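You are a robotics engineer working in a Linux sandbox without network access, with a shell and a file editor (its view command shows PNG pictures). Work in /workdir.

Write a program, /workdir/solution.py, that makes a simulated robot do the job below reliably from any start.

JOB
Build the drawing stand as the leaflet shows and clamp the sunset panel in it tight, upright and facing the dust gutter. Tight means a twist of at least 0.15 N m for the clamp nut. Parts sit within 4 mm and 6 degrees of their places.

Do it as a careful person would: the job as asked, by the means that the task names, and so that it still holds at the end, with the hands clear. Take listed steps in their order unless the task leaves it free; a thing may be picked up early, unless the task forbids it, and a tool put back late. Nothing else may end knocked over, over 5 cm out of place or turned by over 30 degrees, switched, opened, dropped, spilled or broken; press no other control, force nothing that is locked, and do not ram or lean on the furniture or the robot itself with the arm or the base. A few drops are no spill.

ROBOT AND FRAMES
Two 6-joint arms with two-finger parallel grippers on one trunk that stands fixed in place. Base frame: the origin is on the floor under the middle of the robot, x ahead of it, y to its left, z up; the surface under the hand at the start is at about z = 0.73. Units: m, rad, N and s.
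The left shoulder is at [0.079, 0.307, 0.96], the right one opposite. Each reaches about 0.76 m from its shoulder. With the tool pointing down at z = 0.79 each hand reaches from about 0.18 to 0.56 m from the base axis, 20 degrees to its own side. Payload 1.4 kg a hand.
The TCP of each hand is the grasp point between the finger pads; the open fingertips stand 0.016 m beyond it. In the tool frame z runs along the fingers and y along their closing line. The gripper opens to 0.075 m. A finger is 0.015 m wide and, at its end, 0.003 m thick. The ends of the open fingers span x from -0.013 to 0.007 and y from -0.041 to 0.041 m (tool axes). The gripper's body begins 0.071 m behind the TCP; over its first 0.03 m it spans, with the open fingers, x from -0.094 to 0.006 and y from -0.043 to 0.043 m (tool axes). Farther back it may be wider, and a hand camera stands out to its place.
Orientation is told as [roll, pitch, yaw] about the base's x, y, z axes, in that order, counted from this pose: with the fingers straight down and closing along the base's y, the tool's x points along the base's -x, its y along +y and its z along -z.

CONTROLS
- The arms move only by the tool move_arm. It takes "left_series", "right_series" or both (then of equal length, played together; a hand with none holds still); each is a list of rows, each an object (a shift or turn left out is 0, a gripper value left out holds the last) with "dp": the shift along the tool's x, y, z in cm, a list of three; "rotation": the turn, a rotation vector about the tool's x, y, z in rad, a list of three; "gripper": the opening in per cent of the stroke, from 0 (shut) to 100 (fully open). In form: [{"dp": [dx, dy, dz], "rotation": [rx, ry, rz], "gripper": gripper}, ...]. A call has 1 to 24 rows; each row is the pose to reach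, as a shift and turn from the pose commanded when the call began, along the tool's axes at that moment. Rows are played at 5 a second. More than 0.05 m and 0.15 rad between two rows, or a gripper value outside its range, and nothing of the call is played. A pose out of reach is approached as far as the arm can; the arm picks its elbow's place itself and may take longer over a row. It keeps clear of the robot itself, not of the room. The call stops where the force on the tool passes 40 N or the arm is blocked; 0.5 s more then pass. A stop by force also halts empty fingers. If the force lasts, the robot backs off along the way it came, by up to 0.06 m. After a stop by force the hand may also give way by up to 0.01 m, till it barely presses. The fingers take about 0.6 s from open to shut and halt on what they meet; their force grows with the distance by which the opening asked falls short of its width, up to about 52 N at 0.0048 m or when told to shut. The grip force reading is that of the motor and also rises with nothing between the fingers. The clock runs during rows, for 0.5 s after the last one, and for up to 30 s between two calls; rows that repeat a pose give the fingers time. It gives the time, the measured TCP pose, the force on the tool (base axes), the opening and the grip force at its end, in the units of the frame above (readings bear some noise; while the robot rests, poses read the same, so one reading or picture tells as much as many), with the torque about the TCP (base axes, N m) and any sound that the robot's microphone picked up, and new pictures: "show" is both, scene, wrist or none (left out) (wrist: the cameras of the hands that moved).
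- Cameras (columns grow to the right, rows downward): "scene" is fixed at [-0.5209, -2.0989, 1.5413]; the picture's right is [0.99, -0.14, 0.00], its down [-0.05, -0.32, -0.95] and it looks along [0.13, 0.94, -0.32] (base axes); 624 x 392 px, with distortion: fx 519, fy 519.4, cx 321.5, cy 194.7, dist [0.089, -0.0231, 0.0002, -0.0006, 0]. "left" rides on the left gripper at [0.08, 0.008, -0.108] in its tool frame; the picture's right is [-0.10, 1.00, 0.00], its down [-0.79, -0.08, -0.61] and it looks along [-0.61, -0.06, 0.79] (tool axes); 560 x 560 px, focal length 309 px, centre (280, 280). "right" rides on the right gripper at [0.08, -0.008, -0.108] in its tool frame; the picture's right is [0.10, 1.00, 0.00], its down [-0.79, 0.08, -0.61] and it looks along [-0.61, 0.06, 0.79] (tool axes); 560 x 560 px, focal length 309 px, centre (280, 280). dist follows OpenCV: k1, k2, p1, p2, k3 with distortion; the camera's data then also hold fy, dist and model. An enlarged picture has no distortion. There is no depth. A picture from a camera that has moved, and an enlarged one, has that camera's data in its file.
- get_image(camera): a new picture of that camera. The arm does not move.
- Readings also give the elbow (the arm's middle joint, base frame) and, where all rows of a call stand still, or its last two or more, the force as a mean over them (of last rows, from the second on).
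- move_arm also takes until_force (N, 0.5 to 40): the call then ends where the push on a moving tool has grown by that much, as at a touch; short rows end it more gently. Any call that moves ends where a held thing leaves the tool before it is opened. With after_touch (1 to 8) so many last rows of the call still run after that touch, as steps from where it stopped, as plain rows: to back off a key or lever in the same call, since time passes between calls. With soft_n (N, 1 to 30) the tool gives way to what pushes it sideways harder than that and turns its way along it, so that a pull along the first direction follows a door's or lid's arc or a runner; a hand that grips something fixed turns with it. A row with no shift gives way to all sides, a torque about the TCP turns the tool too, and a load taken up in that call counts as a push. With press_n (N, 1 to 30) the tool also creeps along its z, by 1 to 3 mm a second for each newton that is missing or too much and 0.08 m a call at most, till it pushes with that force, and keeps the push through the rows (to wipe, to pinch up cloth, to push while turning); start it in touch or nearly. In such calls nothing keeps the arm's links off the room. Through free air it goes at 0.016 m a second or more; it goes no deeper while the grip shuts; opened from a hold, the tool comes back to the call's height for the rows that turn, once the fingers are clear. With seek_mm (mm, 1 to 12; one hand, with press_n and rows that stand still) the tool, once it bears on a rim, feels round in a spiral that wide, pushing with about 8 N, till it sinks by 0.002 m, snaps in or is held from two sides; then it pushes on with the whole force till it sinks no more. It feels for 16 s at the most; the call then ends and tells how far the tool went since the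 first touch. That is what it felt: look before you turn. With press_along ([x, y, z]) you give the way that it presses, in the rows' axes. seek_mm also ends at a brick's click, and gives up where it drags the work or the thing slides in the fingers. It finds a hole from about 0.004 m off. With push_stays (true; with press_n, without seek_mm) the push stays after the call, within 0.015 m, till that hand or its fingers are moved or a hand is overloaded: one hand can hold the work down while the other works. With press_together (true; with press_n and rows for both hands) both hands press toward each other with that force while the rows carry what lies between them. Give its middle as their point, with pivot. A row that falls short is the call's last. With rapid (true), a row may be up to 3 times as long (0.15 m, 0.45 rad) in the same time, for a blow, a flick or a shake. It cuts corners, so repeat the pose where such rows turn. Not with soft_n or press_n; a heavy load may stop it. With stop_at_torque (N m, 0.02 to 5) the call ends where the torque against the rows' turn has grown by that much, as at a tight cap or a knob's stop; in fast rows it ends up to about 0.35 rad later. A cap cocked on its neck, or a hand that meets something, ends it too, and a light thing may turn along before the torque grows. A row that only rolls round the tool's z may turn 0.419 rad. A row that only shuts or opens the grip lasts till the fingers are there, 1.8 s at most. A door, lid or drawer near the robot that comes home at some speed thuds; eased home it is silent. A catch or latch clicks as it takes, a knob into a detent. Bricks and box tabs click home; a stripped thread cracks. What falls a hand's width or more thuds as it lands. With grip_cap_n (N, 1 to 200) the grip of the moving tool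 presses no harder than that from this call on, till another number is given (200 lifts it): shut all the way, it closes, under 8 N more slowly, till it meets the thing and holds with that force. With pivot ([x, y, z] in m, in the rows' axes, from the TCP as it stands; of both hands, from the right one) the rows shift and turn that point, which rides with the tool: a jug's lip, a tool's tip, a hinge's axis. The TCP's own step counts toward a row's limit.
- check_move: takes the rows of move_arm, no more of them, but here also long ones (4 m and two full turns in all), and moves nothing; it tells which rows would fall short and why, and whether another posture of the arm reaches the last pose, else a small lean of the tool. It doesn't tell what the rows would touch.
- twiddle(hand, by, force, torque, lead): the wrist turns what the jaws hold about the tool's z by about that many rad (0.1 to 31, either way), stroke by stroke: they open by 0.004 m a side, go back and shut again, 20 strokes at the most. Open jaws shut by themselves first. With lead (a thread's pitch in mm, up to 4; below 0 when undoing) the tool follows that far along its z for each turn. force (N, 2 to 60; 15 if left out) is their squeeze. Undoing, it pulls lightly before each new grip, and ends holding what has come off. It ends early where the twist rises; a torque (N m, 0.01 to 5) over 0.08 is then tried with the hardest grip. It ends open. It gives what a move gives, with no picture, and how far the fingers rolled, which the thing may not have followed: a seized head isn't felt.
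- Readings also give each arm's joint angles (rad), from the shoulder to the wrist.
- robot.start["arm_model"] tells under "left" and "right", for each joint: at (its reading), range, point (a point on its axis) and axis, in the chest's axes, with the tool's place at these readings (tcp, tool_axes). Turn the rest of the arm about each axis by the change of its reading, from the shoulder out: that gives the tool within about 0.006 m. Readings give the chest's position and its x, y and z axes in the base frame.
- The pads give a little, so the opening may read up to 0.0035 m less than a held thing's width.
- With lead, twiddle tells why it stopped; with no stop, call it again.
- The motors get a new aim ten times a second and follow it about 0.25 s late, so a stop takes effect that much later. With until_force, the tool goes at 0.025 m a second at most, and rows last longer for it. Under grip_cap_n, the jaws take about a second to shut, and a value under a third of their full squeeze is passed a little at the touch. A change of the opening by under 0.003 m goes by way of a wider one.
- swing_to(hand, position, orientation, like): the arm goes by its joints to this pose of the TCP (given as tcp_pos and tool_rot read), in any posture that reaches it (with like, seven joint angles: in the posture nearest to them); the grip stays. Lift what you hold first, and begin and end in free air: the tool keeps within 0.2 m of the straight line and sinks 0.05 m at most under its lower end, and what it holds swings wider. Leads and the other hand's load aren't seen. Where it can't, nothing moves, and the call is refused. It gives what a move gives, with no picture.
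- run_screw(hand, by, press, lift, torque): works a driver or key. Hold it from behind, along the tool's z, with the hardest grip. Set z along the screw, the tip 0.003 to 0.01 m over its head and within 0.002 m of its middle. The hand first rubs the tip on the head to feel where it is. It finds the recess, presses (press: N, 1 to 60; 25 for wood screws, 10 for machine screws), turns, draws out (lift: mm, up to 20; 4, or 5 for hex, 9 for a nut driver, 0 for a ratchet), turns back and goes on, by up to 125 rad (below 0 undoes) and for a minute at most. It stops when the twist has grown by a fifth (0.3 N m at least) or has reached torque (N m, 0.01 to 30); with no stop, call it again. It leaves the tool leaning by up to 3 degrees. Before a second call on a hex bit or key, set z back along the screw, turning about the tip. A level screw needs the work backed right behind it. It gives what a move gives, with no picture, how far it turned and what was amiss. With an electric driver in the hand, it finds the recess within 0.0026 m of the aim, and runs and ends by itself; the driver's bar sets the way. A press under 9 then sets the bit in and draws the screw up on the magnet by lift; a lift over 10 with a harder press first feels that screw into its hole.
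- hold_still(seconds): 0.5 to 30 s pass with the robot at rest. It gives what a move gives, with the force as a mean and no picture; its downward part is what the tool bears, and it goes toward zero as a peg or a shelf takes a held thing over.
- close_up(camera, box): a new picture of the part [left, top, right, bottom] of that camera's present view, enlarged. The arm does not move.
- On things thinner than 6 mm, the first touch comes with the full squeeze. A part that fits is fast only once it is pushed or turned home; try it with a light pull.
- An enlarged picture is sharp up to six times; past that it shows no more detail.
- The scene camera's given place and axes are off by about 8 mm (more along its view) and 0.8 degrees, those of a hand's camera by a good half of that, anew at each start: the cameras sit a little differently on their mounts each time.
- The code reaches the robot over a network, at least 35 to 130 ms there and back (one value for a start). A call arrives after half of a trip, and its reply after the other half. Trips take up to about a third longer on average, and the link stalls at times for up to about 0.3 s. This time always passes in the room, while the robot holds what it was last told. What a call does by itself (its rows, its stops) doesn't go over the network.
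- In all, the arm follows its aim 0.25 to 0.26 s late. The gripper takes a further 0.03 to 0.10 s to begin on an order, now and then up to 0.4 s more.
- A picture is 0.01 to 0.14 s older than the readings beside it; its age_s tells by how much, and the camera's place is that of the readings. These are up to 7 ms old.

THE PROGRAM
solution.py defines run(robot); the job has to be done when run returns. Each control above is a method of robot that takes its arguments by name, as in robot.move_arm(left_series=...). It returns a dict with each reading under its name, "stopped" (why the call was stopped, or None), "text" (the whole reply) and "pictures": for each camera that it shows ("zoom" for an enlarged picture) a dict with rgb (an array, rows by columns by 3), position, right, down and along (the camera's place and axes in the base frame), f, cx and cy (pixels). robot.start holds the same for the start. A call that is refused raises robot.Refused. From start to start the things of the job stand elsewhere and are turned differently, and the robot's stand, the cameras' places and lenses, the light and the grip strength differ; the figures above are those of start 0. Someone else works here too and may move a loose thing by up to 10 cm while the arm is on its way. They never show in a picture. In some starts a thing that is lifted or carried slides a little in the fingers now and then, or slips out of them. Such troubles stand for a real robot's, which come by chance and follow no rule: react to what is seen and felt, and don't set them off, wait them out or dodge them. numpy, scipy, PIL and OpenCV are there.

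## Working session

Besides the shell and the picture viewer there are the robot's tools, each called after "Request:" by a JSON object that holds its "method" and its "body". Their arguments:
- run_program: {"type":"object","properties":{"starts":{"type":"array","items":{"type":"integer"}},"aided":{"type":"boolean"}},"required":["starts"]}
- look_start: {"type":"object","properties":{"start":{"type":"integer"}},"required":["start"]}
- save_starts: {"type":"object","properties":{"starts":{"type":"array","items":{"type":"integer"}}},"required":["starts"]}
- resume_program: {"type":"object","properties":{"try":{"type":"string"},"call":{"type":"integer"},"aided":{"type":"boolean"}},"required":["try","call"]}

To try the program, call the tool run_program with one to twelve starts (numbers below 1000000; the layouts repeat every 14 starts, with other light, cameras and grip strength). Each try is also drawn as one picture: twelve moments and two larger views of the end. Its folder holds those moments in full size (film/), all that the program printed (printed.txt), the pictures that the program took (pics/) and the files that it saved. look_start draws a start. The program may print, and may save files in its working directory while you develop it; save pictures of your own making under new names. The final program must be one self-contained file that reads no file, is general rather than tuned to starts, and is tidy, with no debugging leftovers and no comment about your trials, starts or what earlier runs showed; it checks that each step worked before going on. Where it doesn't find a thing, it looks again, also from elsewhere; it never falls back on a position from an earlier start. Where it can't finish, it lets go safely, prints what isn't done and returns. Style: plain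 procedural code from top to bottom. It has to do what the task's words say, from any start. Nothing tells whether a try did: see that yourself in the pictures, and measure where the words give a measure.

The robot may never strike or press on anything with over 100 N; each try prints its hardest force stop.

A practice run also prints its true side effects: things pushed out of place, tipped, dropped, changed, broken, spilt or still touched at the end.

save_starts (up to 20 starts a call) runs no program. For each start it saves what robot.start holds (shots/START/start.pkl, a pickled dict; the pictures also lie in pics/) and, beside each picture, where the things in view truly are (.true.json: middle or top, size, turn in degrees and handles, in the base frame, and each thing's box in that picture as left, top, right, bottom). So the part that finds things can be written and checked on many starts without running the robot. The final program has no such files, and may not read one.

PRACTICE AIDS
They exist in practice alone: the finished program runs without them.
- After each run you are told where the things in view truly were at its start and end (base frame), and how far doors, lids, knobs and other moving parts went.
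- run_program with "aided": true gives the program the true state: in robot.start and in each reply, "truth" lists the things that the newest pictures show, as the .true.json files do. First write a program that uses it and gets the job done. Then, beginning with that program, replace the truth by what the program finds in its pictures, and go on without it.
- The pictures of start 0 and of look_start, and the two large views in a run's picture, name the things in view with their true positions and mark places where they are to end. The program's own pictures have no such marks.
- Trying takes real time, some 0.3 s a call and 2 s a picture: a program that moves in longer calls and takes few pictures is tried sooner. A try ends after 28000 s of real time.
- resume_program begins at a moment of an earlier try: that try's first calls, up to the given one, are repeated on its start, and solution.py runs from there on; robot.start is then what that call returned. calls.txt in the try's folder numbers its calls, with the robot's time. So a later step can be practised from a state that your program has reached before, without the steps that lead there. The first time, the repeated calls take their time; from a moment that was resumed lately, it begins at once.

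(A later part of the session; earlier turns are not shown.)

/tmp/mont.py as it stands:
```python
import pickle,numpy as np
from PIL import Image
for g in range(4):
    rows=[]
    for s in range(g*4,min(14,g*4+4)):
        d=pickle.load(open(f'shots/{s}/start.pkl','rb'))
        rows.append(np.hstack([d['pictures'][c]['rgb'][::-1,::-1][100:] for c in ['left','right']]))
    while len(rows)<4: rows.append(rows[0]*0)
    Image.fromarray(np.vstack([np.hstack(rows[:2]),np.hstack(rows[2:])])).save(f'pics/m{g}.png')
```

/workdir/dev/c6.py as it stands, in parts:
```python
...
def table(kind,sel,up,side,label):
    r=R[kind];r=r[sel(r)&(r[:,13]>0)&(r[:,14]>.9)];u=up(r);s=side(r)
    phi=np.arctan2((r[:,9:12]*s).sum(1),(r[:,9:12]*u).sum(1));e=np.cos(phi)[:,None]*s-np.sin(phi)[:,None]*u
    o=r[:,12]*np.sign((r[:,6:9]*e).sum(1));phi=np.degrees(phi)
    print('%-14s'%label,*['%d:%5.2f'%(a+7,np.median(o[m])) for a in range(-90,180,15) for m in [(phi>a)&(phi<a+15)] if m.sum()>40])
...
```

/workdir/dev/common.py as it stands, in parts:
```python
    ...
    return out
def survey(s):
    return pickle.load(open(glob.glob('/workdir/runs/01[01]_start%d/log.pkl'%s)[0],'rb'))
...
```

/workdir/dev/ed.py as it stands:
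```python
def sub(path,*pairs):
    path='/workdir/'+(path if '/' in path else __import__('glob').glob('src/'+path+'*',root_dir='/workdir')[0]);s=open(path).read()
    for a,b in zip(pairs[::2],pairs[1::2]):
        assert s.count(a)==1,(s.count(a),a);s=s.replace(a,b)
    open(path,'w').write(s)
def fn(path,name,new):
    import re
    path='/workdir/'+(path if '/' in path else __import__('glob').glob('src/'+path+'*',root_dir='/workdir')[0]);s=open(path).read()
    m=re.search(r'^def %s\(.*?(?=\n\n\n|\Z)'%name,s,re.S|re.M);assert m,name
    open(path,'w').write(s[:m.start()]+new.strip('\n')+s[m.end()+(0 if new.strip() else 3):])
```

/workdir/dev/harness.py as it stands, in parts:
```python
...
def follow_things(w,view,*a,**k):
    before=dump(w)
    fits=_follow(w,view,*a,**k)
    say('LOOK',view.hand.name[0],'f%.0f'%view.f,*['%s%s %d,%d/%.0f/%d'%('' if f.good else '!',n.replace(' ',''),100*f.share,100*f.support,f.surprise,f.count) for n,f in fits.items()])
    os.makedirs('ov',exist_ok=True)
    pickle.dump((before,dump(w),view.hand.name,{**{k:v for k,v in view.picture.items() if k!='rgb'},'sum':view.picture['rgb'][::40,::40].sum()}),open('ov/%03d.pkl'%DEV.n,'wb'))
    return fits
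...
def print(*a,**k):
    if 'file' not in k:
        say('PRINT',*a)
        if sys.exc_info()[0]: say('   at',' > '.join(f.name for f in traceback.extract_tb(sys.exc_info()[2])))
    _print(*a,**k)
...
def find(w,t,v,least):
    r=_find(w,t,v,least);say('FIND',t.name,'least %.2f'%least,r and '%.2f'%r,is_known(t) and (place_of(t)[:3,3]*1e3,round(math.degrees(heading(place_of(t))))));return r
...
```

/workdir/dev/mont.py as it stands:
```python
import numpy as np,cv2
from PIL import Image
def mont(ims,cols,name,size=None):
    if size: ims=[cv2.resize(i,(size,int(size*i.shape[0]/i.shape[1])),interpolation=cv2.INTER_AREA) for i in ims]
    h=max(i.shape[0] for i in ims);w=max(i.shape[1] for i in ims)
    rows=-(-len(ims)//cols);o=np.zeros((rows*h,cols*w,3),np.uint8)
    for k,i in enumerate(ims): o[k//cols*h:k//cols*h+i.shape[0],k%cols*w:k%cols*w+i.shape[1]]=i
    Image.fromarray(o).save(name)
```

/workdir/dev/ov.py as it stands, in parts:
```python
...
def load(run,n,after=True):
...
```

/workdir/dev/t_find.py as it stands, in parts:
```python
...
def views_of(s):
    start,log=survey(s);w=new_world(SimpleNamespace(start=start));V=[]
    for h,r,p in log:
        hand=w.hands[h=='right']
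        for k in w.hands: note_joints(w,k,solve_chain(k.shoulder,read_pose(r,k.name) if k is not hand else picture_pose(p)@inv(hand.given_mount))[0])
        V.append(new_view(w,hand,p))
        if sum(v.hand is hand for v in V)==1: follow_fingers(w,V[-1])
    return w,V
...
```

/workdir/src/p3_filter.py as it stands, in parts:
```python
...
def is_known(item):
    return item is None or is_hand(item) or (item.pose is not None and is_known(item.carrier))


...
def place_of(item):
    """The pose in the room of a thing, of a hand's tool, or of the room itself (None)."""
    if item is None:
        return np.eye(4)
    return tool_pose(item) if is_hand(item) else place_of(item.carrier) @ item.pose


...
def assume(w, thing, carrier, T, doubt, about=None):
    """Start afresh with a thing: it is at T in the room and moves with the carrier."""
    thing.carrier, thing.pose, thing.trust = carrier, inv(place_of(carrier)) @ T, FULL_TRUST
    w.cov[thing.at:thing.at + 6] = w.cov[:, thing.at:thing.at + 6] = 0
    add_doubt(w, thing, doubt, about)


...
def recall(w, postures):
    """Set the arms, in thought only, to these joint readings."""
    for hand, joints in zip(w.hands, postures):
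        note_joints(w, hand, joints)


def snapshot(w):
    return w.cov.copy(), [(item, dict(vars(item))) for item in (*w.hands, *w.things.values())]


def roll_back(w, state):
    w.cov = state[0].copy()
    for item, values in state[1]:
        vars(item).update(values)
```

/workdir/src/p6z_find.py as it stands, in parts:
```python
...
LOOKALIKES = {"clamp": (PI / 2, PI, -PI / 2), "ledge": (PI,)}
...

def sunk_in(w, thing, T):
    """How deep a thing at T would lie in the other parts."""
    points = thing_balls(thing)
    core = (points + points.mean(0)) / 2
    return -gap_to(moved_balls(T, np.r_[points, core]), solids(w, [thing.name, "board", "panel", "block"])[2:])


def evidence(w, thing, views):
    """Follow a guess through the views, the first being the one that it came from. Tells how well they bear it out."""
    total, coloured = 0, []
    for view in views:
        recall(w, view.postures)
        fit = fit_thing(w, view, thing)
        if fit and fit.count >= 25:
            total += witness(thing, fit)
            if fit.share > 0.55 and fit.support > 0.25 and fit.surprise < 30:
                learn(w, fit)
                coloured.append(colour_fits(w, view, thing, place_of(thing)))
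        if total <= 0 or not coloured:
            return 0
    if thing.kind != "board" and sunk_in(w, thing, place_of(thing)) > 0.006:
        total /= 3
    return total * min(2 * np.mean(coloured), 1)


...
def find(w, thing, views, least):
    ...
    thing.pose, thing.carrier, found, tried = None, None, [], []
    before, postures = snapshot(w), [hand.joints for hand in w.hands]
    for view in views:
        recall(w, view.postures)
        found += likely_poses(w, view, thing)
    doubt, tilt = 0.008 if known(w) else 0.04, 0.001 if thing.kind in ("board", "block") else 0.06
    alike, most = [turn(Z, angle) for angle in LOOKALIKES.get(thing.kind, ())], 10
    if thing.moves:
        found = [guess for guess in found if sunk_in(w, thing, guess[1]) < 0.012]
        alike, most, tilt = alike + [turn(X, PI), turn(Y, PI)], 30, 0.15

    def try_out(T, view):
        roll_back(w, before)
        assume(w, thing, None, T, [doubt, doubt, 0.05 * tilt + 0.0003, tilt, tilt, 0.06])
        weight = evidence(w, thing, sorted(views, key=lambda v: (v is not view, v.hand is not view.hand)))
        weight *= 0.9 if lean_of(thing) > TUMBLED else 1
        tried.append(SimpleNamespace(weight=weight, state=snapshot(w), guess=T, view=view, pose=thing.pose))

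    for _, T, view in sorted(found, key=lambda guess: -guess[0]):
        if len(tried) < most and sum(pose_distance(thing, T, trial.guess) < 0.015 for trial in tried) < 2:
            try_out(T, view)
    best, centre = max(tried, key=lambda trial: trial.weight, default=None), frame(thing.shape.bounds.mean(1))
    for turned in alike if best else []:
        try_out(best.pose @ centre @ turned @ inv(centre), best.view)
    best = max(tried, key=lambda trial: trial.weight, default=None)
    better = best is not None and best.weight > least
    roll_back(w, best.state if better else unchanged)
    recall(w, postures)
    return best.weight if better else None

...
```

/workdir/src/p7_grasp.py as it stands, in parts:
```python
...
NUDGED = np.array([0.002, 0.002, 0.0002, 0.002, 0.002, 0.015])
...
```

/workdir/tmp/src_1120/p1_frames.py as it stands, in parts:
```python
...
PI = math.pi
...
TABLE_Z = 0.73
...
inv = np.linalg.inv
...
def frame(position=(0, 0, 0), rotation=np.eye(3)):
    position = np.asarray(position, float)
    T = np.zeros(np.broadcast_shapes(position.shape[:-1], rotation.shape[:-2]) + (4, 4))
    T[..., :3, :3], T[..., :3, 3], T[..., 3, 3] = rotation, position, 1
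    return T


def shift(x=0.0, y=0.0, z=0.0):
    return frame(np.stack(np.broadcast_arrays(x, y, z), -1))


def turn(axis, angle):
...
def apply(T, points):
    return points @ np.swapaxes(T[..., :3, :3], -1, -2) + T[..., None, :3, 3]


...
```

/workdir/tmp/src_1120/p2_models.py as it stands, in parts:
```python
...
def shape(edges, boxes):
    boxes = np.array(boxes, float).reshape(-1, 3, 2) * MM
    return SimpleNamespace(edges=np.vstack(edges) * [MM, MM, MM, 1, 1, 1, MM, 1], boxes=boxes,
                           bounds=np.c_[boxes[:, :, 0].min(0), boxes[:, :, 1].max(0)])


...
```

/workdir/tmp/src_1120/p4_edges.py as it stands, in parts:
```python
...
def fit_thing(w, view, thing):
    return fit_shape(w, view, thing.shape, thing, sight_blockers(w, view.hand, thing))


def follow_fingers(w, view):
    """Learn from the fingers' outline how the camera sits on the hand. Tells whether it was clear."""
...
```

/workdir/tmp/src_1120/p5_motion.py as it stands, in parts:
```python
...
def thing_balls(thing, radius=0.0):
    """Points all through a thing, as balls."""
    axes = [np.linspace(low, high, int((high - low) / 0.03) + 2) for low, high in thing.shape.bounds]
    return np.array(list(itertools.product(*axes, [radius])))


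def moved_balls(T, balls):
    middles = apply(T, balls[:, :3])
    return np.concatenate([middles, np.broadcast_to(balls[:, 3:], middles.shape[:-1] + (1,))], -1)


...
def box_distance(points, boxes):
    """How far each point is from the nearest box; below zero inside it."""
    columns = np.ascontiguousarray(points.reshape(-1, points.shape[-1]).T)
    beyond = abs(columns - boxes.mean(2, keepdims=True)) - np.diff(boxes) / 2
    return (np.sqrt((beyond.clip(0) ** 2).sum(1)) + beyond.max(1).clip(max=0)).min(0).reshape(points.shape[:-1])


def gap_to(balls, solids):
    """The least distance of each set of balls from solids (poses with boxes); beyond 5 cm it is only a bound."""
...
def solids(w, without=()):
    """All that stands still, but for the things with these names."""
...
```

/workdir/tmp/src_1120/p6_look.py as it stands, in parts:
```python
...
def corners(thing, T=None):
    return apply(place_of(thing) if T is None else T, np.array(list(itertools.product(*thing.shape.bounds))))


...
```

```bash
cd /workdir; for s in 1 3 4 7; do echo == $s; grep -E "TAKE|DROPPED|EST|PRINT|   at|Error|END" runs/048_start$s/dev.txt | cut -c1-260; awk '$1>35' runs/048_start$s/dev.txt | grep FIND | cut -c1-120; done
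```

```text
== 1
26 TAKE ledge left [-0.  0. 22.  0. -0.  0.] skew 0.00 cost 21.5 [460. 270. 739.]
37 DROPPED ledge False
63 EST ledge [454.4 284.9 750.3] lean 0.00 x [ 0.3 -0.9 -0. ] z [0. 0. 1.] trust 0.5 TRUE {'centre': [0.456, 0.285, 0.751], 'yaw': -70.0, 'tilt': 0, 'foot_top_z': [0.739, 0.763]}
63 TAKE nut right [  -3.    -5.2   19.4  273.9 -474.4 1022.3] skew 0.00 cost 22.0 [ 530. -405.  730.]
76 DROPPED nut True
102 EST nut [440.1 131.7 744.2] lean 0.06 x [-1.   0.2  0. ] z [ 0.  -0.1  1. ] trust 0.5 TRUE {'centre': [0.441, 0.132, 0.746], 'yaw': 17.0, 'tilt': 0, 'foot_top_z': [0.739, 0.753]}
102 TAKE post 1 right [    0.      9.     25.  -1209.2 -1209.2 -1209.2] skew 0.00 cost 21.6 [ 495. -225.  748.]
113 DROPPED post 1 False
139 EST post 1 [ 472.7 -227.1  746.8] lean 0.01 x [ 1. -0.  0.] z [ 0.  1. -0.] trust 0.5 TRUE {'centre': [0.475, -0.225, 0.748], 'yaw': 180.0, 'tilt': 90, 'foot_top_z': [0.739, 0.757]}
139 END real 423s cpu 130
63 FIND ledge least 0.89 2.52 (array([454.4, 284.9, 738.3]), -70)
63 FIND gutter least 0.83 1.41 (array([321.5, 284.7, 728.1]), 114)
102 FIND nut least 0.30 1.60 (array([439.9, 132. , 737.3]), 169)
139 FIND post 1 least 0.62 2.14 (array([ 472.7, -227.1,  746.8]), -1)
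== 3
26 TAKE gutter left [-0.  0. 23.  0. -0.  0.] skew 0.00 cost 21.5 [250. 270. 730.]
39 DROPPED gutter True
65 EST gutter [321.  177.8 739.6] lean 0.03 x [ 1. -0. -0.] z [0. 0. 1.] trust 0.5 TRUE {'centre': [0.321, 0.177, 0.74], 'yaw': 179.0, 'tilt': 0, 'foot_top_z': [0.73, 0.75]}
65 TAKE clamp left [   3.    -0.    20.2  813.1   -0.  3034.5] skew 0.00 cost 22.0 [530. 180. 739.]
77 DROPPED clamp True
103 EST clamp [416.3 319.4 747.9] lean 2.98 x [ 0.9 -0.4  0.1] z [ 0.2  0.  -1. ] trust 0.5 TRUE {'centre': [0.417, 0.318, 0.747], 'yaw': -24.0, 'tilt': 170, 'foot_top_z': [0.73, 0.763]}
103 TAKE clamp left [   -6.4     0.      7.3 -2952.1     0.   1074.5] skew 0.00 cost 23.8 [390. 315. 761.]
145 EST clamp [397.  307.  757.7] lean 1.58 x [-0.  0. -1.] z [ 0.5 -0.9 -0. ] trust 0.5 TRUE {'centre': [0.398, 0.306, 0.755], 'yaw': 118.0, 'tilt': 90, 'foot_top_z': [0.73, 0.78]}
145 TAKE clamp left [ -16.6    0.    18.9    0.  -872.7    0. ] skew 0.15 cost 23.0 [355. 315. 730.]
187 EST clamp [359.2 314.1 742.9] lean 0.00 x [ 0.9 -0.5 -0. ] z [ 0. -0.  1.] trust 0.5 TRUE {'centre': [0.361, 0.313, 0.741], 'yaw': -30.0, 'tilt': 0, 'foot_top_z': [0.73, 0.752]}
187 TAKE ledge left [-0.  0. 22.  0. -0.  0.] skew 0.00 cost 21.5 [530. 315. 739.]
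199 DROPPED ledge True
225 EST ledge [249.8 362.7 743.7] lean 0.01 x [-0.5 -0.9  0. ] z [ 0. -0.  1.] trust 0.5 TRUE {'centre': [0.251, 0.36, 0.742], 'yaw': -121.0, 'tilt': 0, 'foot_top_z': [0.73, 0.754]}
225 END real 582s cpu 148
65 FIND gutter least 0.30 1.70 (array([320.9, 177.5, 729.9]), -1)
103 FIND clamp least 0.30 1.27 (array([414.5, 319.3, 758.7]), -23)
225 FIND ledge least 0.30 1.33 (array([249.7, 362.7, 731.7]), -121)
== 4
26 TAKE rail right [   3.4   -0.    18.9  944.7   -0.  2996.2] skew 0.00 cost 22.0 [ 530. -450.  730.]
37 DROPPED rail False
63 EST rail [ 629.1 -392.2  759.3] lean 0.08 x [-0.8  0.6  0.1] z [ 0.  -0.1  1. ] trust 0.5 TRUE {'centre': [0.631, -0.392, 0.759], 'yaw': -37.0, 'tilt': 5, 'foot_top_z': [0.73, 0.788]}
63 TAKE nut left [  -3.9   -6.7   18.2  365.  -632.1 1002.7] skew 0.15 cost 23.5 [530. -45. 739.]
75 DROPPED nut True
101 EST nut [ 333.5 -353.5  742.8] lean 1.74 x [ 0.   0.2 -1. ] z [-0.2 -1.  -0.2] trust 0.5 TRUE {'centre': [0.337, -0.351, 0.743], 'yaw': -14.0, 'tilt': 90, 'foot_top_z': [0.725, 0.761]}
101 TAKE nut right [   -9.4     5.4    14.1  -296.7 -1107.3  -465.7] skew 0.15 cost 23.8 [ 355.  -360.   741.4]
142 EST nut [ 354.4 -361.8  737.3] lean 0.08 x [-1.   0.1 -0. ] z [0.  0.1 1. ] trust 0.5 TRUE {'centre': [0.355, -0.36, 0.737], 'yaw': 123.0, 'tilt': 0, 'foot_top_z': [0.73, 0.744]}
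142 TAKE gutter left [-0.  0. 23.  0. -0.  0.] skew 0.00 cost 21.5 [460. 270. 739.]
153 DROPPED gutter False
179 EST gutter [473.9 274.1 741. ] lean 0.04 x [ 0. -1.  0.] z [0. 0. 1.] trust 0.5 TRUE {'centre': [0.473, 0.275, 0.749], 'yaw': -88.0, 'tilt': 0, 'foot_top_z': [0.739, 0.759]}
179 END real 472s cpu 132
101 FIND nut least 0.30 0.44 (array([ 334.7, -346.7,  744.1]), 86)
101 FIND nut least 0.54 None (array([ 334.7, -346.7,  744.1]), 86)
142 FIND nut least 0.30 1.24 (array([ 354.4, -362.3,  730.4]), 171)
179 FIND nut least 0.89 0.94 (array([ 354.4, -361.1,  730.8]), -89)
== 7
26 TAKE clamp left [  -0.    -0.    23.     0.    -0.  1570.8] skew 0.00 cost 21.5 [495. 315. 739.]
38 DROPPED clamp True
63 EST clamp [324.4 170.9 742.2] lean 3.14 x [-0.2  1.  -0. ] z [-0. -0. -1.] trust 0.5 TRUE {'centre': [0.326, 0.17, 0.741], 'yaw': 103.0, 'tilt': 180, 'foot_top_z': [0.73, 0.752]}
63 TAKE clamp right [   -8.4     0.      0.  -2952.1     0.   1074.5] skew 0.15 cost 27.5 [ 250. -270.  761.]
70 PRINT Trouble: the clamp slipped out of the fingers
70    at attempt > take > take > withdraw > go_through > play > check_holds
98 EST clamp [324.4 159.8 744. ] lean 3.02 x [-0.1  1.   0. ] z [ 0.1  0.  -1. ] trust 0.5 TRUE {'centre': [0.33, 0.161, 0.741], 'yaw': 97.0, 'tilt': 180, 'foot_top_z': [0.73, 0.752]}
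98 TAKE clamp right [   -8.4     0.      0.  -2952.1     0.   1074.5] skew 0.41 cost 28.6 [ 250. -270.  761.]
143 EST clamp [ 248.3 -275.   758.1] lean 1.56 x [-0. -0. -1.] z [-0.6 -0.8  0. ] trust 0.5 TRUE {'centre': [0.251, -0.271, 0.755], 'yaw': 54.0, 'tilt': 90, 'foot_top_z': [0.73, 0.78]}
143 TAKE post 2 right [    0.      9.     24.2 -1273.2  1273.2  1166.7] skew 0.00 cost 21.8 [ 355. -360.  739.]
156 DROPPED post 2 True
182 EST post 2 [ 469.7 -226.4  749.5] lean 0.02 x [-1.  0. -0.] z [ 0.  1. -0.] trust 0.5 TRUE {'centre': [0.473, -0.225, 0.748], 'yaw': -180.0, 'tilt': 90, 'foot_top_z': [0.739, 0.757]}
182 TAKE rail right [  1.6   0.   19.8   0.  261.8   0. ] skew 0.00 cost 21.8 [ 530. -225.  739.]
195 DROPPED rail True
221 EST rail [ 386.  -357.   752.8] lean 1.63 x [-0.   1.  -0.1] z [ 1.   0.  -0.1] trust 0.5 TRUE {'centre': [0.389, -0.354, 0.752], 'yaw': 91.0, 'tilt': 91, 'foot_top_z': [0.729, 0.774]}
221 TAKE rail right [  34.8   13.2   11.   358.2 2031.6 2031.6] skew 0.00 cost 24.7 [ 355.  -405.   740.8]
263 EST rail [ 352.6 -375.9  743.2] lean 1.55 x [ 1. -0. -0.] z [-0. -1.  0.] trust 0.5 TRUE {'centre': [0.356, -0.349, 0.741], 'yaw': 179.0, 'tilt': 90, 'foot_top_z': [0.73, 0.752]}
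263 TAKE rail right [    0.      4.9    41.4  -748.6  -748.6 -1438. ] skew 0.00 cost 24.8 [ 355. -405.  730.]
271 PRINT Trouble: the rail slipped out of the fingers
271    at attempt > take > take > withdraw > go_through > play > check_holds
299 EST rail [ 353.4 -374.6  743.5] lean 1.56 x [-1.  0.  0.] z [-0. -1.  0.] trust 0.5 TRUE {'centre': [0.357, -0.346, 0.741], 'yaw': 179.0, 'tilt': 90, 'foot_top_z': [0.73, 0.752]}
299 END real 867s cpu 245
63 FIND clamp least 0.30 1.95 (array([324.4, 170.9, 753.2]), 103)
182 FIND post 2 least 0.30 1.08 (array([ 469.7, -226.4,  749.5]), 180)
221 FIND rail least 0.30 1.24 (array([ 362.6, -357.4,  754.3]), 91)
263 FIND post 2 least 0.74 1.06 (array([ 470.3, -228.1,  748.7]), 0)
263 FIND rail least 0.30 1.26 (array([ 352.6, -352.4,  742.7]), 0)
263 FIND clamp least 0.89 None (array([ 253.9, -265.5,  758.2]), -158)
263 FIND clamp least 0.89 None (array([ 253.9, -265.5,  758.2]), -158)
299 FIND rail least 0.30 1.11 (array([ 353.8, -351.1,  743.1]), 179)
```

```bash
cd /workdir; awk '($1>=221 && $1<=238) || ($1>=263&&$1<=272) || ($1>=63&&$1<=70)' runs/048_start7/dev.txt | cut -c1-170 | grep -v FIND; cd dev; OMP_NUM_THREADS=1 python - <<'E'
import glob,os
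print(sorted(int(os.path.basename(f)[:-4]) for f in glob.glob('/workdir/runs/048_start7/ov/*'))[-62:])
E
```

```text
63 LOOK r f309 panel 78,60/1/106 rail 92,81/4/181 post1 81,64/2/126 post2 76,56/3/126 block 80,57/1/42 board 93,81/1/98 gutter 87,57/1/56 base 83,82/3/49 nut 71,64/6/63
63 EST clamp [324.4 170.9 742.2] lean 3.14 x [-0.2  1.  -0. ] z [-0. -0. -1.] trust 0.5 TRUE {'centre': [0.326, 0.17, 0.741], 'yaw': 103.0, 'tilt': 180, 'foot_top_z': [0.
63 CHECKPOINT 63 real 236s
63 TAKE clamp right [   -8.4     0.      0.  -2952.1     0.   1074.5] skew 0.15 cost 27.5 [ 250. -270.  761.]
64  mv r17 p[322.  153.2 812.1] F[0.  0.9 0.5] M[-0.05, 0.03, 0.01] w74.9 g0   
65 LOOK r f309 ledge 92,85/0/135 board 86,80/1/52 base 100,96/2/58 clamp 96,87/1/50
66  mv r4 p[320.  162.8 783.5] F[-1.5 -2.2  1.1] M[0.0, 0.0, 0.02] w74.9 g0   
67 LOOK r f309 ledge 89,86/1/78 clamp 100,90/0/36 base 93,88/0/47
68  mv r11 p[321.  171.8 764.7] F[-0.4  1.2  0.1] M[-0.03, 0.03, 0.03] w74.9 g0   
69  mv r1 p[321.1 172.6 764.9] F[1.1 0.8 2.3] M[-0.14, 0.07, -0.01] w52.3 g60   
70  mv r6 p[318.3 156.1 810.1] F[-1.3 -1.2  0.1] M[0.03, -0.02, 0.03] w0.0 g46  stopped in row 6 (right hand): the held thing left the tool; the commanded pose is now the
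70 PRINT Trouble: the clamp slipped out of the fingers
70    at attempt > take > take > withdraw > go_through > play > check_holds
221 LOOK r f309 panel 68,63/2/175 post1 97,80/0/39 post2 85,62/3/134 block 81,62/1/48 !rail 33,33/3/148 board 81,71/1/90 nut 76,68/1/63 clamp 89,84/0/29
221 EST rail [ 386.  -357.   752.8] lean 1.63 x [-0.   1.  -0.1] z [ 1.   0.  -0.1] trust 0.5 TRUE {'centre': [0.389, -0.354, 0.752], 'yaw': 91.0, 'tilt': 91, 'foot_top_z
221 CHECKPOINT 221 real 609s
221 TAKE rail right [  34.8   13.2   11.   358.2 2031.6 2031.6] skew 0.00 cost 24.7 [ 355.  -405.   740.8]
222  mv l1 p[ 277.7  379.4 1069.7] F[1.1 0.  1. ] M[-0.03, 0.0, -0.05] w74.9 g0   
223  mv r10 p[ 376.3 -303.3  808.1] F[-0.2 -0.1  0.7] M[0.02, 0.0, 0.01] w74.6 g0   
224 LOOK r f309 rail 94,87/1/107 post2 91,80/2/46 clamp 96,92/3/51 board 89,71/2/28
225  mv r4 p[ 375.3 -311.   779.6] F[0.2 0.5 0.4] M[-0.01, 0.01, -0.02] w45.6 g0   
226 LOOK r f309 rail 90,85/1/102 board 96,84/0/26 post2 95,86/4/41 clamp 97,91/0/34
227  mv r11 p[ 373.9 -317.9  757.7] F[ 1.6  1.1 -0.8] M[-0.03, -0.02, 0.03] w45.6 g0   
228  mv r1 p[ 374.1 -318.   757.6] F[-0.1  0.4  1.1] M[-0.04, -0.04, -0.01] w21.1 g60   
229  mv r6 p[ 374.7 -307.   805. ] F[ 0.7 -1.4 -1.9] M[-0.04, -0.03, 0.02] w21.1 g59   
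230 LOOK r f309 rail 97,91/2/71 post2 93,80/1/44 clamp 95,91/4/48 board 96,74/0/28
230 in hand [-2.8  0.2 -0.9  4.2 -3.3 -3.2]
230  route 0.015 [807 887 790] 0.4s
231  mv r24 p[ 318.7 -399.9  818.2] F[-0.8  2.4  1.1] M[-0.06, 0.06, 0.01] w21.1 g60   
232  mv r4 p[ 316.9 -412.6  785.4] F[-1.5  1.8  0.4] M[-0.04, 0.04, -0.03] w21.1 g60   
233 LOOK r f309 base 75,67/1/188 panel 78,68/1/84 board 94,77/2/35 ledge 79,62/1/103 gutter 64,51/2/100 post1 77,42/0/31 block 80,64/1/26 rail 72,55/5/72 clamp 97,95/1/48
234  mv r7 p[ 315.7 -409.3  762.3] F[ 0.2 -0.3  7.6] M[-0.08, 0.03, 0.09] w21.1 g60   
235  mv r1 p[ 316.3 -406.9  767.3] F[-0.4 -0.2  7.3] M[-0.06, 0.01, 0.01] w33.6 g0   
236  mv r6 p[ 305.  -445.3  773.3] F[-0.3  0.5 -0.6] M[0.0, -0.05, -0.02] w34.1 g0   
236 CHECKPOINT 236 real 658s
237  mv r13 p[ 277.9 -379.9 1069.5] F[ 1.2 -0.6  1.9] M[0.04, 0.04, 0.04] w34.1 g0   
238  mv r1 p[ 278.  -380.6 1069. ] F[-1.7 -0.2 -1.3] M[0.01, 0.0, 0.01] w74.4 g0   
263 LOOK r f309 panel 69,63/1/113 post2 85,61/1/70 block 84,68/2/46 !rail 24,10/10/165 board 100,97/0/86 gutter 74,63/0/27 nut 76,72/0/64
263 EST rail [ 352.6 -375.9  743.2] lean 1.55 x [ 1. -0. -0.] z [-0. -1.  0.] trust 0.5 TRUE {'centre': [0.356, -0.349, 0.741], 'yaw': 179.0, 'tilt': 90, 'foot_top_z': [0
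263 CHECKPOINT 263 real 760s
263 TAKE rail right [    0.      4.9    41.4  -748.6  -748.6 -1438. ] skew 0.00 cost 24.8 [ 355. -405.  730.]
264  mv l1 p[ 276.3  380.2 1069.7] F[ 0.7 -0.1 -0.1] M[0.02, 0.01, 0.06] w74.9 g0   
265  mv r13 p[ 351.  -409.   791.9] F[-2.4  2.4  1.9] M[-0.02, 0.05, 0.02] w74.4 g0   
266 LOOK r f309 rail 71,55/2/170 post1 98,90/1/51 post2 98,93/2/71 clamp 98,94/2/61 board 73,46/1/38
267  mv r4 p[ 349.4 -403.2  762.7] F[ 1.5 -1.6 -2.2] M[0.04, 0.03, 0.07] w29.3 g0   
268 LOOK r f309 rail 71,56/1/170 post1 100,94/2/38 post2 95,88/0/46 board 80,59/1/31 clamp 96,89/0/31
269  mv r10 p[ 350.7 -391.5  752.1] F[ 0.9 -3.6 10.3] M[-0.53, 0.1, 0.07] w29.3 g1   
270  mv r1 p[ 348.8 -389.2  752.3] F[-1.2 -0.3  7.5] M[-0.27, 0.1, 0.02] w0.0 g42   
271  mv r6 p[ 350.1 -405.5  790.1] F[ 0.9 -0.2 -1.4] M[-0.01, -0.04, -0.01] w0.0 g42   
271 PRINT Trouble: the rail slipped out of the fingers
271    at attempt > take > take > withdraw > go_through > play > check_holds
272  mv r1 p[ 350.6 -406.   791. ] F[ 0.2  0.7 -1.3] M[-0.01, 0.0, -0.01] w10.1 g0   
272 CHECKPOINT 272 real 803s
[141, 143, 146, 148, 152, 159, 161, 163, 165, 167, 169, 172, 174, 176, 178, 180, 182, 185, 187, 191, 198, 200, 202, 204, 206, 208, 211, 213, 215, 217, 219, 221, 224, 226, 230, 233, 240, 242, 244, 246, 248, 250, 253, 255, 257, 259, 261, 263, 266, 268, 276, 278, 280, 282, 284, 286, 289, 291, 293, 295, 297, 299]
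```

```bash
cd /workdir/dev; OMP_NUM_THREADS=1 python ov.py 048_start7 230 233 266 268 -c 2 -s 700
```

```text
(no output)
```

View /workdir/tmp/a.png

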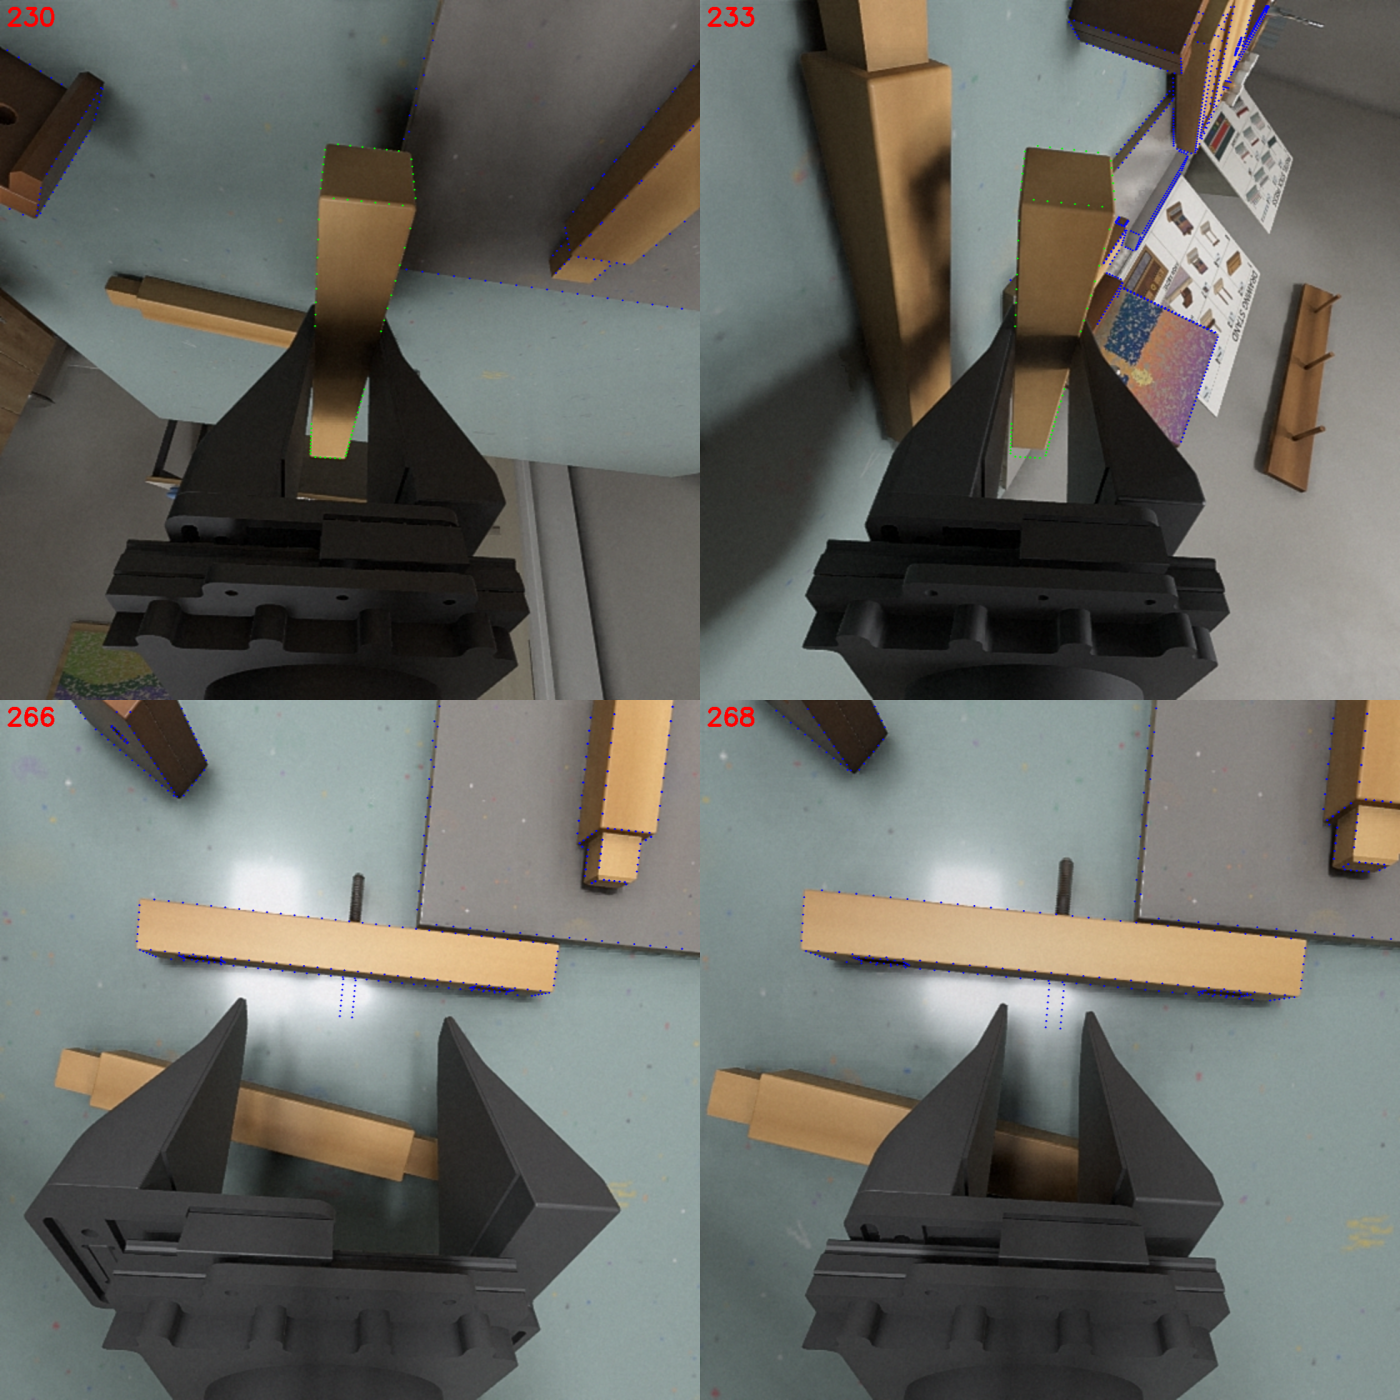

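```bash
cd /workdir/dev; export OMP_NUM_THREADS=1; python - <<'E'
from ed import *
fn('p6z','sunk_in','''
def sunk_in(w, thing, T):
    """How deep a thing at T would lie in the other parts."""
    points = thing_balls(thing)
    points = np.linspace(points, points.mean(0), 4).reshape(-1, 4)
    return -gap_to(moved_balls(T, points), solids(w, [thing.name, "board", "panel", "block"])[2:])
''')
sub('p6z','total /= 3','total /= 4',
'alike, most, tilt = alike + [turn(X, PI), turn(Y, PI)], 30, 0.15','alike, most, tilt = alike + [*turn(X, [PI / 2, PI, -PI / 2]), turn(Y, PI)], 30, 0.15',
'frame(thing.shape.bounds.mean(1))','shift(z=min(thing.shape.bounds[2].mean(), 0.011))',
'guess[1]) < 0.012]','guess[1]) < 0.008]')
E
cat > t_sur.py <<'E'
# t_sur.py RUN first last : replay a survey
from ov import *
import os
run=sys.argv[1];d=glob.glob('/workdir/runs/%s*'%run)[0]
ns=[n for n in sorted(int(os.path.basename(f)[:-4]) for f in glob.glob(d+'/ov/*')) if int(sys.argv[2])<=n<=int(sys.argv[3])]
w=load(run,ns[0],False)[0];w.random=np.random.default_rng(int(sys.argv[4]) if len(sys.argv)>4 else 0)
import common
def la(w,spread):
    for n in ns:
        w2,v=load(run,n,False);v.hand=w.hands[v.hand.name=='right'];recall(w,v.postures)
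        for h,h2 in zip(w.hands,w2.hands): h.width=h2.width
        if not v.hand.sees_fingers: v.hand.sees_fingers=follow_fingers(w,v)
        v.fits=follow_things(w,v);yield v
    common.look_around=lambda *a:sys.exit('second round')
common.look_around=la
def fd(w,t,v,least):
    t0=time.time();r=find(w,t,v,least);print('FIND',t.name,'least %.2f'%least,r and '%.2f'%r,is_known(t) and (place_of(t)[:3,3]*1e3,place_of(t)[:3,0],place_of(t)[:3,2]),'%.0fs'%(time.time()-t0));return r
common.find=fd
survey(w)
E
(python t_sur.py 048_start7 159 182; python t_sur.py 048_start7 240 263) > ../tmp/o1 2>&1 & python t_sur.py 048_start7 276 299; python t_sur.py 048_start4 76 101; wait; cat ../tmp/o1
```

```text
Traceback (most recent call last):
  File "/workdir/dev/t_sur.py", line 19, in <module>
    survey(w)
    ~~~~~~^^^
  File "/workdir/dev/common.py", line 22, in survey
    return pickle.load(open(glob.glob('/workdir/runs/01[01]_start%d/log.pkl'%s)[0],'rb'))
                                      ~~~~~~~~~~~~~~~~~~~~~~~~~~~~~~~~~~~~~~^~
TypeError: %d format: a real number is required, not types.SimpleNamespace
Traceback (most recent call last):
  File "/workdir/dev/t_sur.py", line 19, in <module>
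    survey(w)
    ~~~~~~^^^
  File "/workdir/dev/common.py", line 22, in survey
    return pickle.load(open(glob.glob('/workdir/runs/01[01]_start%d/log.pkl'%s)[0],'rb'))
                                      ~~~~~~~~~~~~~~~~~~~~~~~~~~~~~~~~~~~~~~^~
TypeError: %d format: a real number is required, not types.SimpleNamespaceTraceback (most recent call last):
  File "/workdir/dev/t_sur.py", line 19, in <module>
    survey(w)
    ~~~~~~^^^
  File "/workdir/dev/common.py", line 22, in survey
    return pickle.load(open(glob.glob('/workdir/runs/01[01]_start%d/log.pkl'%s)[0],'rb'))
                                      ~~~~~~~~~~~~~~~~~~~~~~~~~~~~~~~~~~~~~~^~
TypeError: %d format: a real number is required, not types.SimpleNamespace
Traceback (most recent call last):
  File "/workdir/dev/t_sur.py", line 19, in <module>
    survey(w)
    ~~~~~~^^^
  File "/workdir/dev/common.py", line 22, in survey
    return pickle.load(open(glob.glob('/workdir/runs/01[01]_start%d/log.pkl'%s)[0],'rb'))
                                      ~~~~~~~~~~~~~~~~~~~~~~~~~~~~~~~~~~~~~~^~
TypeError: %d format: a real number is required, not types.SimpleNamespace
```

```bash
cd /workdir/dev; export OMP_NUM_THREADS=1; sed -i 's/^def survey(s):/def old_survey(s):/' common.py; sed -i 's/=survey(s)/=old_survey(s)/' t_*.py
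(python t_sur.py 048_start7 159 182; python t_sur.py 048_start7 240 263) > ../tmp/o1 2>&1 & python t_sur.py 048_start7 276 299; python t_sur.py 048_start4 76 101; wait; cat ../tmp/o1
```

```text
FIND rail least 0.30 1.19 (array([ 354.06, -362.7 ,  753.88]), array([-1.  ,  0.01,  0.01]), array([-0.01, -0.03, -1.  ])) 12s
FIND nut least 0.30 0.49 (array([ 335.89, -346.08,  742.18]), array([ 0.98, -0.19,  0.06]), array([-0.2 , -0.98,  0.01])) 12s
FIND nut least 0.59 None (array([ 335.89, -346.08,  742.18]), array([ 0.98, -0.19,  0.06]), array([-0.2 , -0.98,  0.01])) 12s
FIND post 2 least 0.30 0.76 (array([ 320.31, -425.57,  739.2 ]), array([-0.18, -0.98,  0.08]), array([ 0.98, -0.18, -0.01])) 15s
FIND post 2 least 0.86 0.96 (array([ 524.2 , -221.91,  755.48]), array([-0.99,  0.04,  0.12]), array([-0.03, -1.  ,  0.06])) 16s
FIND post 2 least 0.80 None (array([ 469.79, -226.78,  749.4 ]), array([-1.  , -0.  , -0.01]), array([-0.  ,  1.  , -0.01])) 15s
FIND rail least 0.30 1.28 (array([ 354.14, -354.28,  741.37]), array([ 1.  , -0.01, -0.01]), array([-0.01, -1.  ,  0.03])) 15s
FIND clamp least 0.89 None (array([ 254.2 , -265.7 ,  758.15]), array([-0.01, -0.  , -1.  ]), array([-0.56, -0.83,  0.01])) 13s
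FIND post 2 least 0.80 0.89 (array([ 313.58, -446.94,  741.88]), array([-0.17, -0.99, -0.  ]), array([-0.99,  0.17, -0.  ])) 15s
FIND clamp least 0.89 None (array([ 254.14, -265.69,  758.15]), array([-0.01, -0.  , -1.  ]), array([-0.56, -0.83,  0.01])) 17s
```

```bash
cd /workdir/dev; export OMP_NUM_THREADS=1; python - <<'E'
from ed import *
fn('p6z','sunk_in','''
def overlap(w, thing, T):
    """Which share of a thing at T would lie inside the other parts. All of it counts if it reaches deep into the table."""
    points = apply(T, w.random.uniform(*thing.shape.bounds.T, (400, 3)))
    points = points[box_distance(apply(inv(T), points), thing.shape.boxes) < 0.001]
    parts = solids(w, [thing.name, "board", "panel", "block"])[2:]
    inside = sum((box_distance(apply(inv(place), points), boxes) < 0).mean() for place, boxes in parts)
    return min(inside + (corners(thing, T)[:, 2].min() < TABLE_Z - 0.016), 1)
''')
sub('p6z','''    if thing.kind != "board" and sunk_in(w, thing, place_of(thing)) > 0.006:
        total /= 4
''','''    if thing.kind != "board":
        total *= np.interp(overlap(w, thing, place_of(thing)), (0.1, 0.5), (1, 0.2))
''','sunk_in(w, thing, guess[1]) < 0.008]','overlap(w, thing, guess[1]) < 0.6]')
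sub('dev/t_sur.py','common.find=fd','''common.find=fd
def ev(w,t,views):
    r=evidence(w,t,views)
    if r>.3 and os.environ.get('V'): print('  ',round(r,2),place_of(t)[:3,3]*1e3,place_of(t)[:3,0],place_of(t)[:3,2])
    return r
common.evidence=ev''')
E
(V=1 python t_sur.py 048_start7 159 182) > ../tmp/o1 2>&1 & V=1 python t_sur.py 048_start7 276 299; wait; cat ../tmp/o1; sed -n 150,195p ../src/p4_edges.py
```

```text
   1.21 [ 353.93 -351.21  742.89] [ 1.   -0.01 -0.01] [-0.01 -1.    0.01]
   1.2 [ 353.73 -351.15  743.03] [-1.    0.02  0.01] [-0.02 -1.    0.02]
   1.16 [ 353.44 -373.3   743.82] [ 1.   -0.01 -0.01] [ 0.01  1.   -0.03]
   1.21 [ 354.21 -351.23  742.67] [ 1.   -0.01 -0.01] [-0.01 -1.    0.01]
   1.08 [ 353.32 -373.02  743.74] [-1.    0.01  0.01] [ 0.01  1.   -0.02]
   1.17 [ 353.68 -373.84  743.54] [ 1.   -0.01 -0.01] [ 0.01  1.   -0.03]
   0.37 [ 324.67 -433.42  735.88] [ 0.98 -0.18 -0.01] [-0.17 -0.98  0.12]
   0.66 [ 347.17 -375.65  731.09] [ 1.   -0.03 -0.02] [-0.03 -1.    0.04]
   0.98 [ 354.32 -349.44  743.53] [-1.    0.01  0.01] [-0.01 -1.    0.01]
   1.18 [ 353.76 -373.84  743.39] [ 1.   -0.01 -0.01] [ 0.01  1.   -0.03]
   0.56 [ 353.82 -362.83  731.61] [ 1.   -0.01 -0.01] [0.01 0.02 1.  ]
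   1.18 [ 353.76 -373.84  743.4 ] [-1.    0.01  0.01] [ 0.01  1.   -0.03]
FIND rail least 0.30 1.09 (array([ 354.21, -351.23,  742.67]), array([ 1.  , -0.01, -0.01]), array([-0.01, -1.  ,  0.01])) 16s
   0.74 [ 320.32 -425.58  739.16] [-0.18 -0.98  0.08] [-0.98  0.18  0.01]
   0.7 [ 318.46 -425.04  741.33] [-0.18 -0.98  0.08] [ 0.98 -0.18 -0.01]
   0.69 [ 319.48 -425.21  741.19] [ 0.18  0.98 -0.08] [ 0.98 -0.18 -0.01]
   0.33 [ 518.   -213.7   761.81] [ 0.99 -0.03 -0.12] [-0.02 -1.    0.04]
   0.74 [ 320.3  -425.57  739.21] [-0.18 -0.98  0.08] [ 0.98 -0.18 -0.01]
   0.75 [ 320.02 -425.41  740.13] [ 0.18  0.98 -0.07] [ 0.98 -0.18 -0.01]
FIND post 2 least 0.30 0.75 (array([ 320.02, -425.41,  740.13]), array([ 0.18,  0.98, -0.07]), array([ 0.98, -0.18, -0.01])) 18s
   0.74 [ 320.25 -426.23  739.  ] [-0.18 -0.98  0.08] [ 0.98 -0.18 -0.01]
   0.73 [ 320.28 -426.25  738.95] [-0.18 -0.98  0.08] [-0.98  0.18  0.01]
   0.66 [ 317.45 -424.48  742.99] [ 0.18  0.98 -0.08] [ 0.98 -0.18 -0.  ]
   0.74 [ 320.25 -426.28  739.01] [-0.18 -0.98  0.08] [-0.98  0.18  0.01]
   0.74 [ 319.66 -426.03  739.94] [ 0.18  0.98 -0.07] [-0.98  0.18  0.01]
FIND post 2 least 0.85 None (array([ 320.02, -425.41,  740.13]), array([ 0.18,  0.98, -0.07]), array([ 0.98, -0.18, -0.01])) 15s
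def likely_changes(w, view, points, along, expected, spread):
    """A few twists, within the spread, that bring edge samples near to edges: a swarm that narrows step by step."""
    pick = w.random.permutation(len(points))[:90]
    points, along = points[pick], along[pick]
    root = np.linalg.cholesky(spread)
    effect = edge_jacobian(view, expected, points, edge_normals(view, expected, points, along)[1]) @ root
    _, pixels, axes = np.linalg.svd(effect / math.sqrt(len(points)), full_matrices=False)
    root, blur = root @ axes.T, pixels[0] / 2
    swarm = w.random.normal(size=(int(np.clip(120 * pixels[1], 200, 2500)), 6)) * 1.3
    while blur > 0.5:
        uv, normals = edge_normals(view, expected @ twist(swarm @ root.T), points, along)
        distance = view.distance[(sector_of(normals), *pixel_of(view, uv))] / 4
        merit = (1 / (1 + (distance / max(blur, 1.2)) ** 2)).mean(1) - 0.003 * (swarm ** 2).sum(1)
        ranked, leaders = swarm[np.argsort(-merit)], []
        while len(ranked) and len(leaders) < 16:
            leaders.append(ranked[0])
            ranked = ranked[norm((ranked - ranked[0]) * pixels, axis=1) > max(0.7 * blur, 1.5)]
        blur *= 0.62
        if blur <= 0.5:
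            return list(np.array(leaders[:3]) @ root.T)
        parents = np.array(leaders)[(len(leaders) * w.random.random(min(len(swarm), 900)) ** 2).astype(int)]
        swarm = np.r_[leaders, parents + w.random.normal(size=parents.shape) * np.minimum(0.6, blur / pixels)]
    return []


def fit_shape(w, view, form, item, blockers):
    """The best fit of the shape of a thing or tool, or None. As its size is a little unsure, so is its distance."""
    expected, G = as_seen(w, view.hand, item)
    points, along = visible_edges(view, form, expected, blockers)
    if len(points) < 15:
        return None
    farther = np.r_[points.mean(0) - inv(expected)[:3, 3], 0, 0, 0] * SIZE_NOISE / norm(np.ptp(form.edges[:, :3], axis=0))
    spread = G @ w.cov @ G.T + np.outer(farther, farther)
    starts = [np.zeros(6)] + likely_changes(w, view, points, along, expected, spread)
    fits = [refine_pose(view, form, expected, spread, change, blockers) for change in starts]
    best = max((fit for fit in fits if fit), key=lambda fit: fit.merit, default=None)
    if best:
        best.G, best.spread = G, spread
    return best


def fit_thing(w, view, thing):
    return fit_shape(w, view, thing.shape, thing, sight_blockers(w, view.hand, thing))


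def follow_fingers(w, view):
```

```bash
cd /workdir/dev; export OMP_NUM_THREADS=1; cat > t_alike.py <<'E'
from ov import *
import re
for d in sorted(glob.glob('/workdir/runs/%s*'%sys.argv[1])):
    log=open(d+'/dev.txt').read();run=d.split('/')[-1]
    for m in re.finditer(r'^(\d+) TAKE (ledge|clamp|rail|gutter|nut) ',log,re.M):
        n=int(re.search(r'^(\d+) LOOK',log[m.end():],re.M).group(1))
        try: w,v=load(run,n,True)
        except Exception as e: print(run,n,e);continue
        t=w.things[m.group(2)];s=snapshot(w);c=shift(z=min(t.shape.bounds[2].mean(),.011));out=[]
        P=t.pose
        for R in [np.eye(4),*[turn(Z,a) for a in LOOKALIKES.get(t.kind,())],*turn(X,[PI/2,PI,-PI/2]),turn(Y,PI)]:
            assume(w,t,None,P@c@R@inv(c),NUDGED);f=fit_thing(w,v,t);out.append(f.merit if f else 0);roll_back(w,s)
        print(run,n,t.name,'%.2f'%out[0],np.array(out[1:])-out[0])
E
python t_alike.py 048 > ../tmp/o1 & python t_alike.py '04[67]' | sort -k3,3; wait; sort -k3,3 ../tmp/o1
```

```text
047_start40 289 clamp 0.92 [-0.47 -0.14 -0.48 -0.86 -0.31 -0.86 -0.3 ]
047_start41 398 clamp 0.83 [-0.4  -0.12 -0.43 -0.57 -0.13 -0.6  -0.03]
047_start41 414 clamp 0.84 [-0.43 -0.14 -0.45 -0.79 -0.25 -0.8  -0.24]
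047_start42 322 clamp 0.83 [-0.32 -0.12 -0.33 -0.61 -0.23 -0.67 -0.29]
047_start48 279 clamp 0.82 [-0.35 -0.14 -0.38 -0.71 -0.27 -0.72 -0.25]
047_start40 167 gutter 0.79 [-0.34 -0.04 -0.34 -0.05]
047_start41 199 gutter 0.83 [-0.35  0.06 -0.36  0.07]
047_start42 192 gutter 0.86 [-0.37  0.05 -0.37  0.05]
047_start48 168 gutter 0.72 [-0.19  0.1  -0.19  0.1 ]
047_start40 134 ledge 0.82 [-0.39 -0.15 -0.1  -0.18 -0.1 ]
047_start41 165 ledge 0.82 [-0.39 -0.26 -0.16 -0.31 -0.15]
047_start42 141 ledge 0.80 [-0.35 -0.2  -0.   -0.15 -0.  ]
047_start42 157 ledge 0.79 [-0.34 -0.29 -0.1  -0.17 -0.1 ]
047_start48 135 ledge 0.86 [-0.41 -0.17 -0.11 -0.28 -0.11]
047_start40 322 nut 0.69 [-0.45 -0.2  -0.4  -0.2 ]
047_start40 489 nut 0.85 [-0.57 -0.28 -0.61 -0.28]
047_start41 29 nut 0.70 [-0.47 -0.17 -0.4  -0.16]
047_start41 447 nut 0.84 [-0.56 -0.25 -0.59 -0.25]
047_start42 374 nut 0.69 [-0.43 -0.16 -0.42 -0.16]
047_start48 587 nut 0.57 [-0.39 -0.05 -0.33 -0.05]
047_start40 204 rail 0.80 [-0.24  0.02 -0.02  0.02]
047_start40 220 rail 0.82 [-0.06 -0.03 -0.12 -0.03]
047_start41 242 rail 0.72 [-0.11 -0.03 -0.13 -0.03]
047_start42 227 rail 0.70 [-0.13 -0.02 -0.12 -0.02]
047_start48 201 rail 0.84 [-0.11  0.03 -0.1   0.03]
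048_start3 106 clamp 0.72 [-0.3  -0.02 -0.3  -0.54 -0.24 -0.53 -0.26]
048_start3 148 clamp 0.82 [-0.28 -0.02 -0.26 -0.67 -0.36 -0.61 -0.21]
048_start3 68 clamp 0.85 [-0.36 -0.1  -0.36 -0.73 -0.25 -0.67 -0.17]
048_start7 101 clamp 0.61 [-0.44 -0.   -0.39 -0.46 -0.24 -0.54 -0.24]
048_start7 29 clamp 0.88 [-0.39 -0.13 -0.38 -0.61 -0.17 -0.47 -0.17]
048_start7 65 clamp 0.86 [-0.56 -0.04 -0.51 -0.59 -0.39 -0.71 -0.38]
048_start3 29 gutter 0.83 [-0.34  0.04 -0.31  0.04]
048_start4 145 gutter 0.82 [-0.32  0.06 -0.32  0.06]
048_start1 29 ledge 0.78 [-0.37 -0.12 -0.01 -0.19  0.  ]
048_start3 190 ledge 0.80 [-0.39 -0.07 -0.07 -0.08 -0.07]
048_start1 66 nut 0.54 [-0.33 -0.07 -0.28 -0.07]
048_start4 103 nut 0.61 [-0.38 -0.02 -0.36 -0.02]
048_start4 66 nut 0.66 [-0.37 -0.26 -0.35 -0.27]
048_start4 29 rail 0.82 [-0.07  0.02 -0.08  0.04]
048_start7 185 rail 0.82 [-0.07 -0.09 -0.12 -0.09]
048_start7 224 rail 0.80 [-0.01 -0.07 -0.25 -0.07]
048_start7 266 rail 0.65 [ 0.09  0.18 -0.03  0.18]
```

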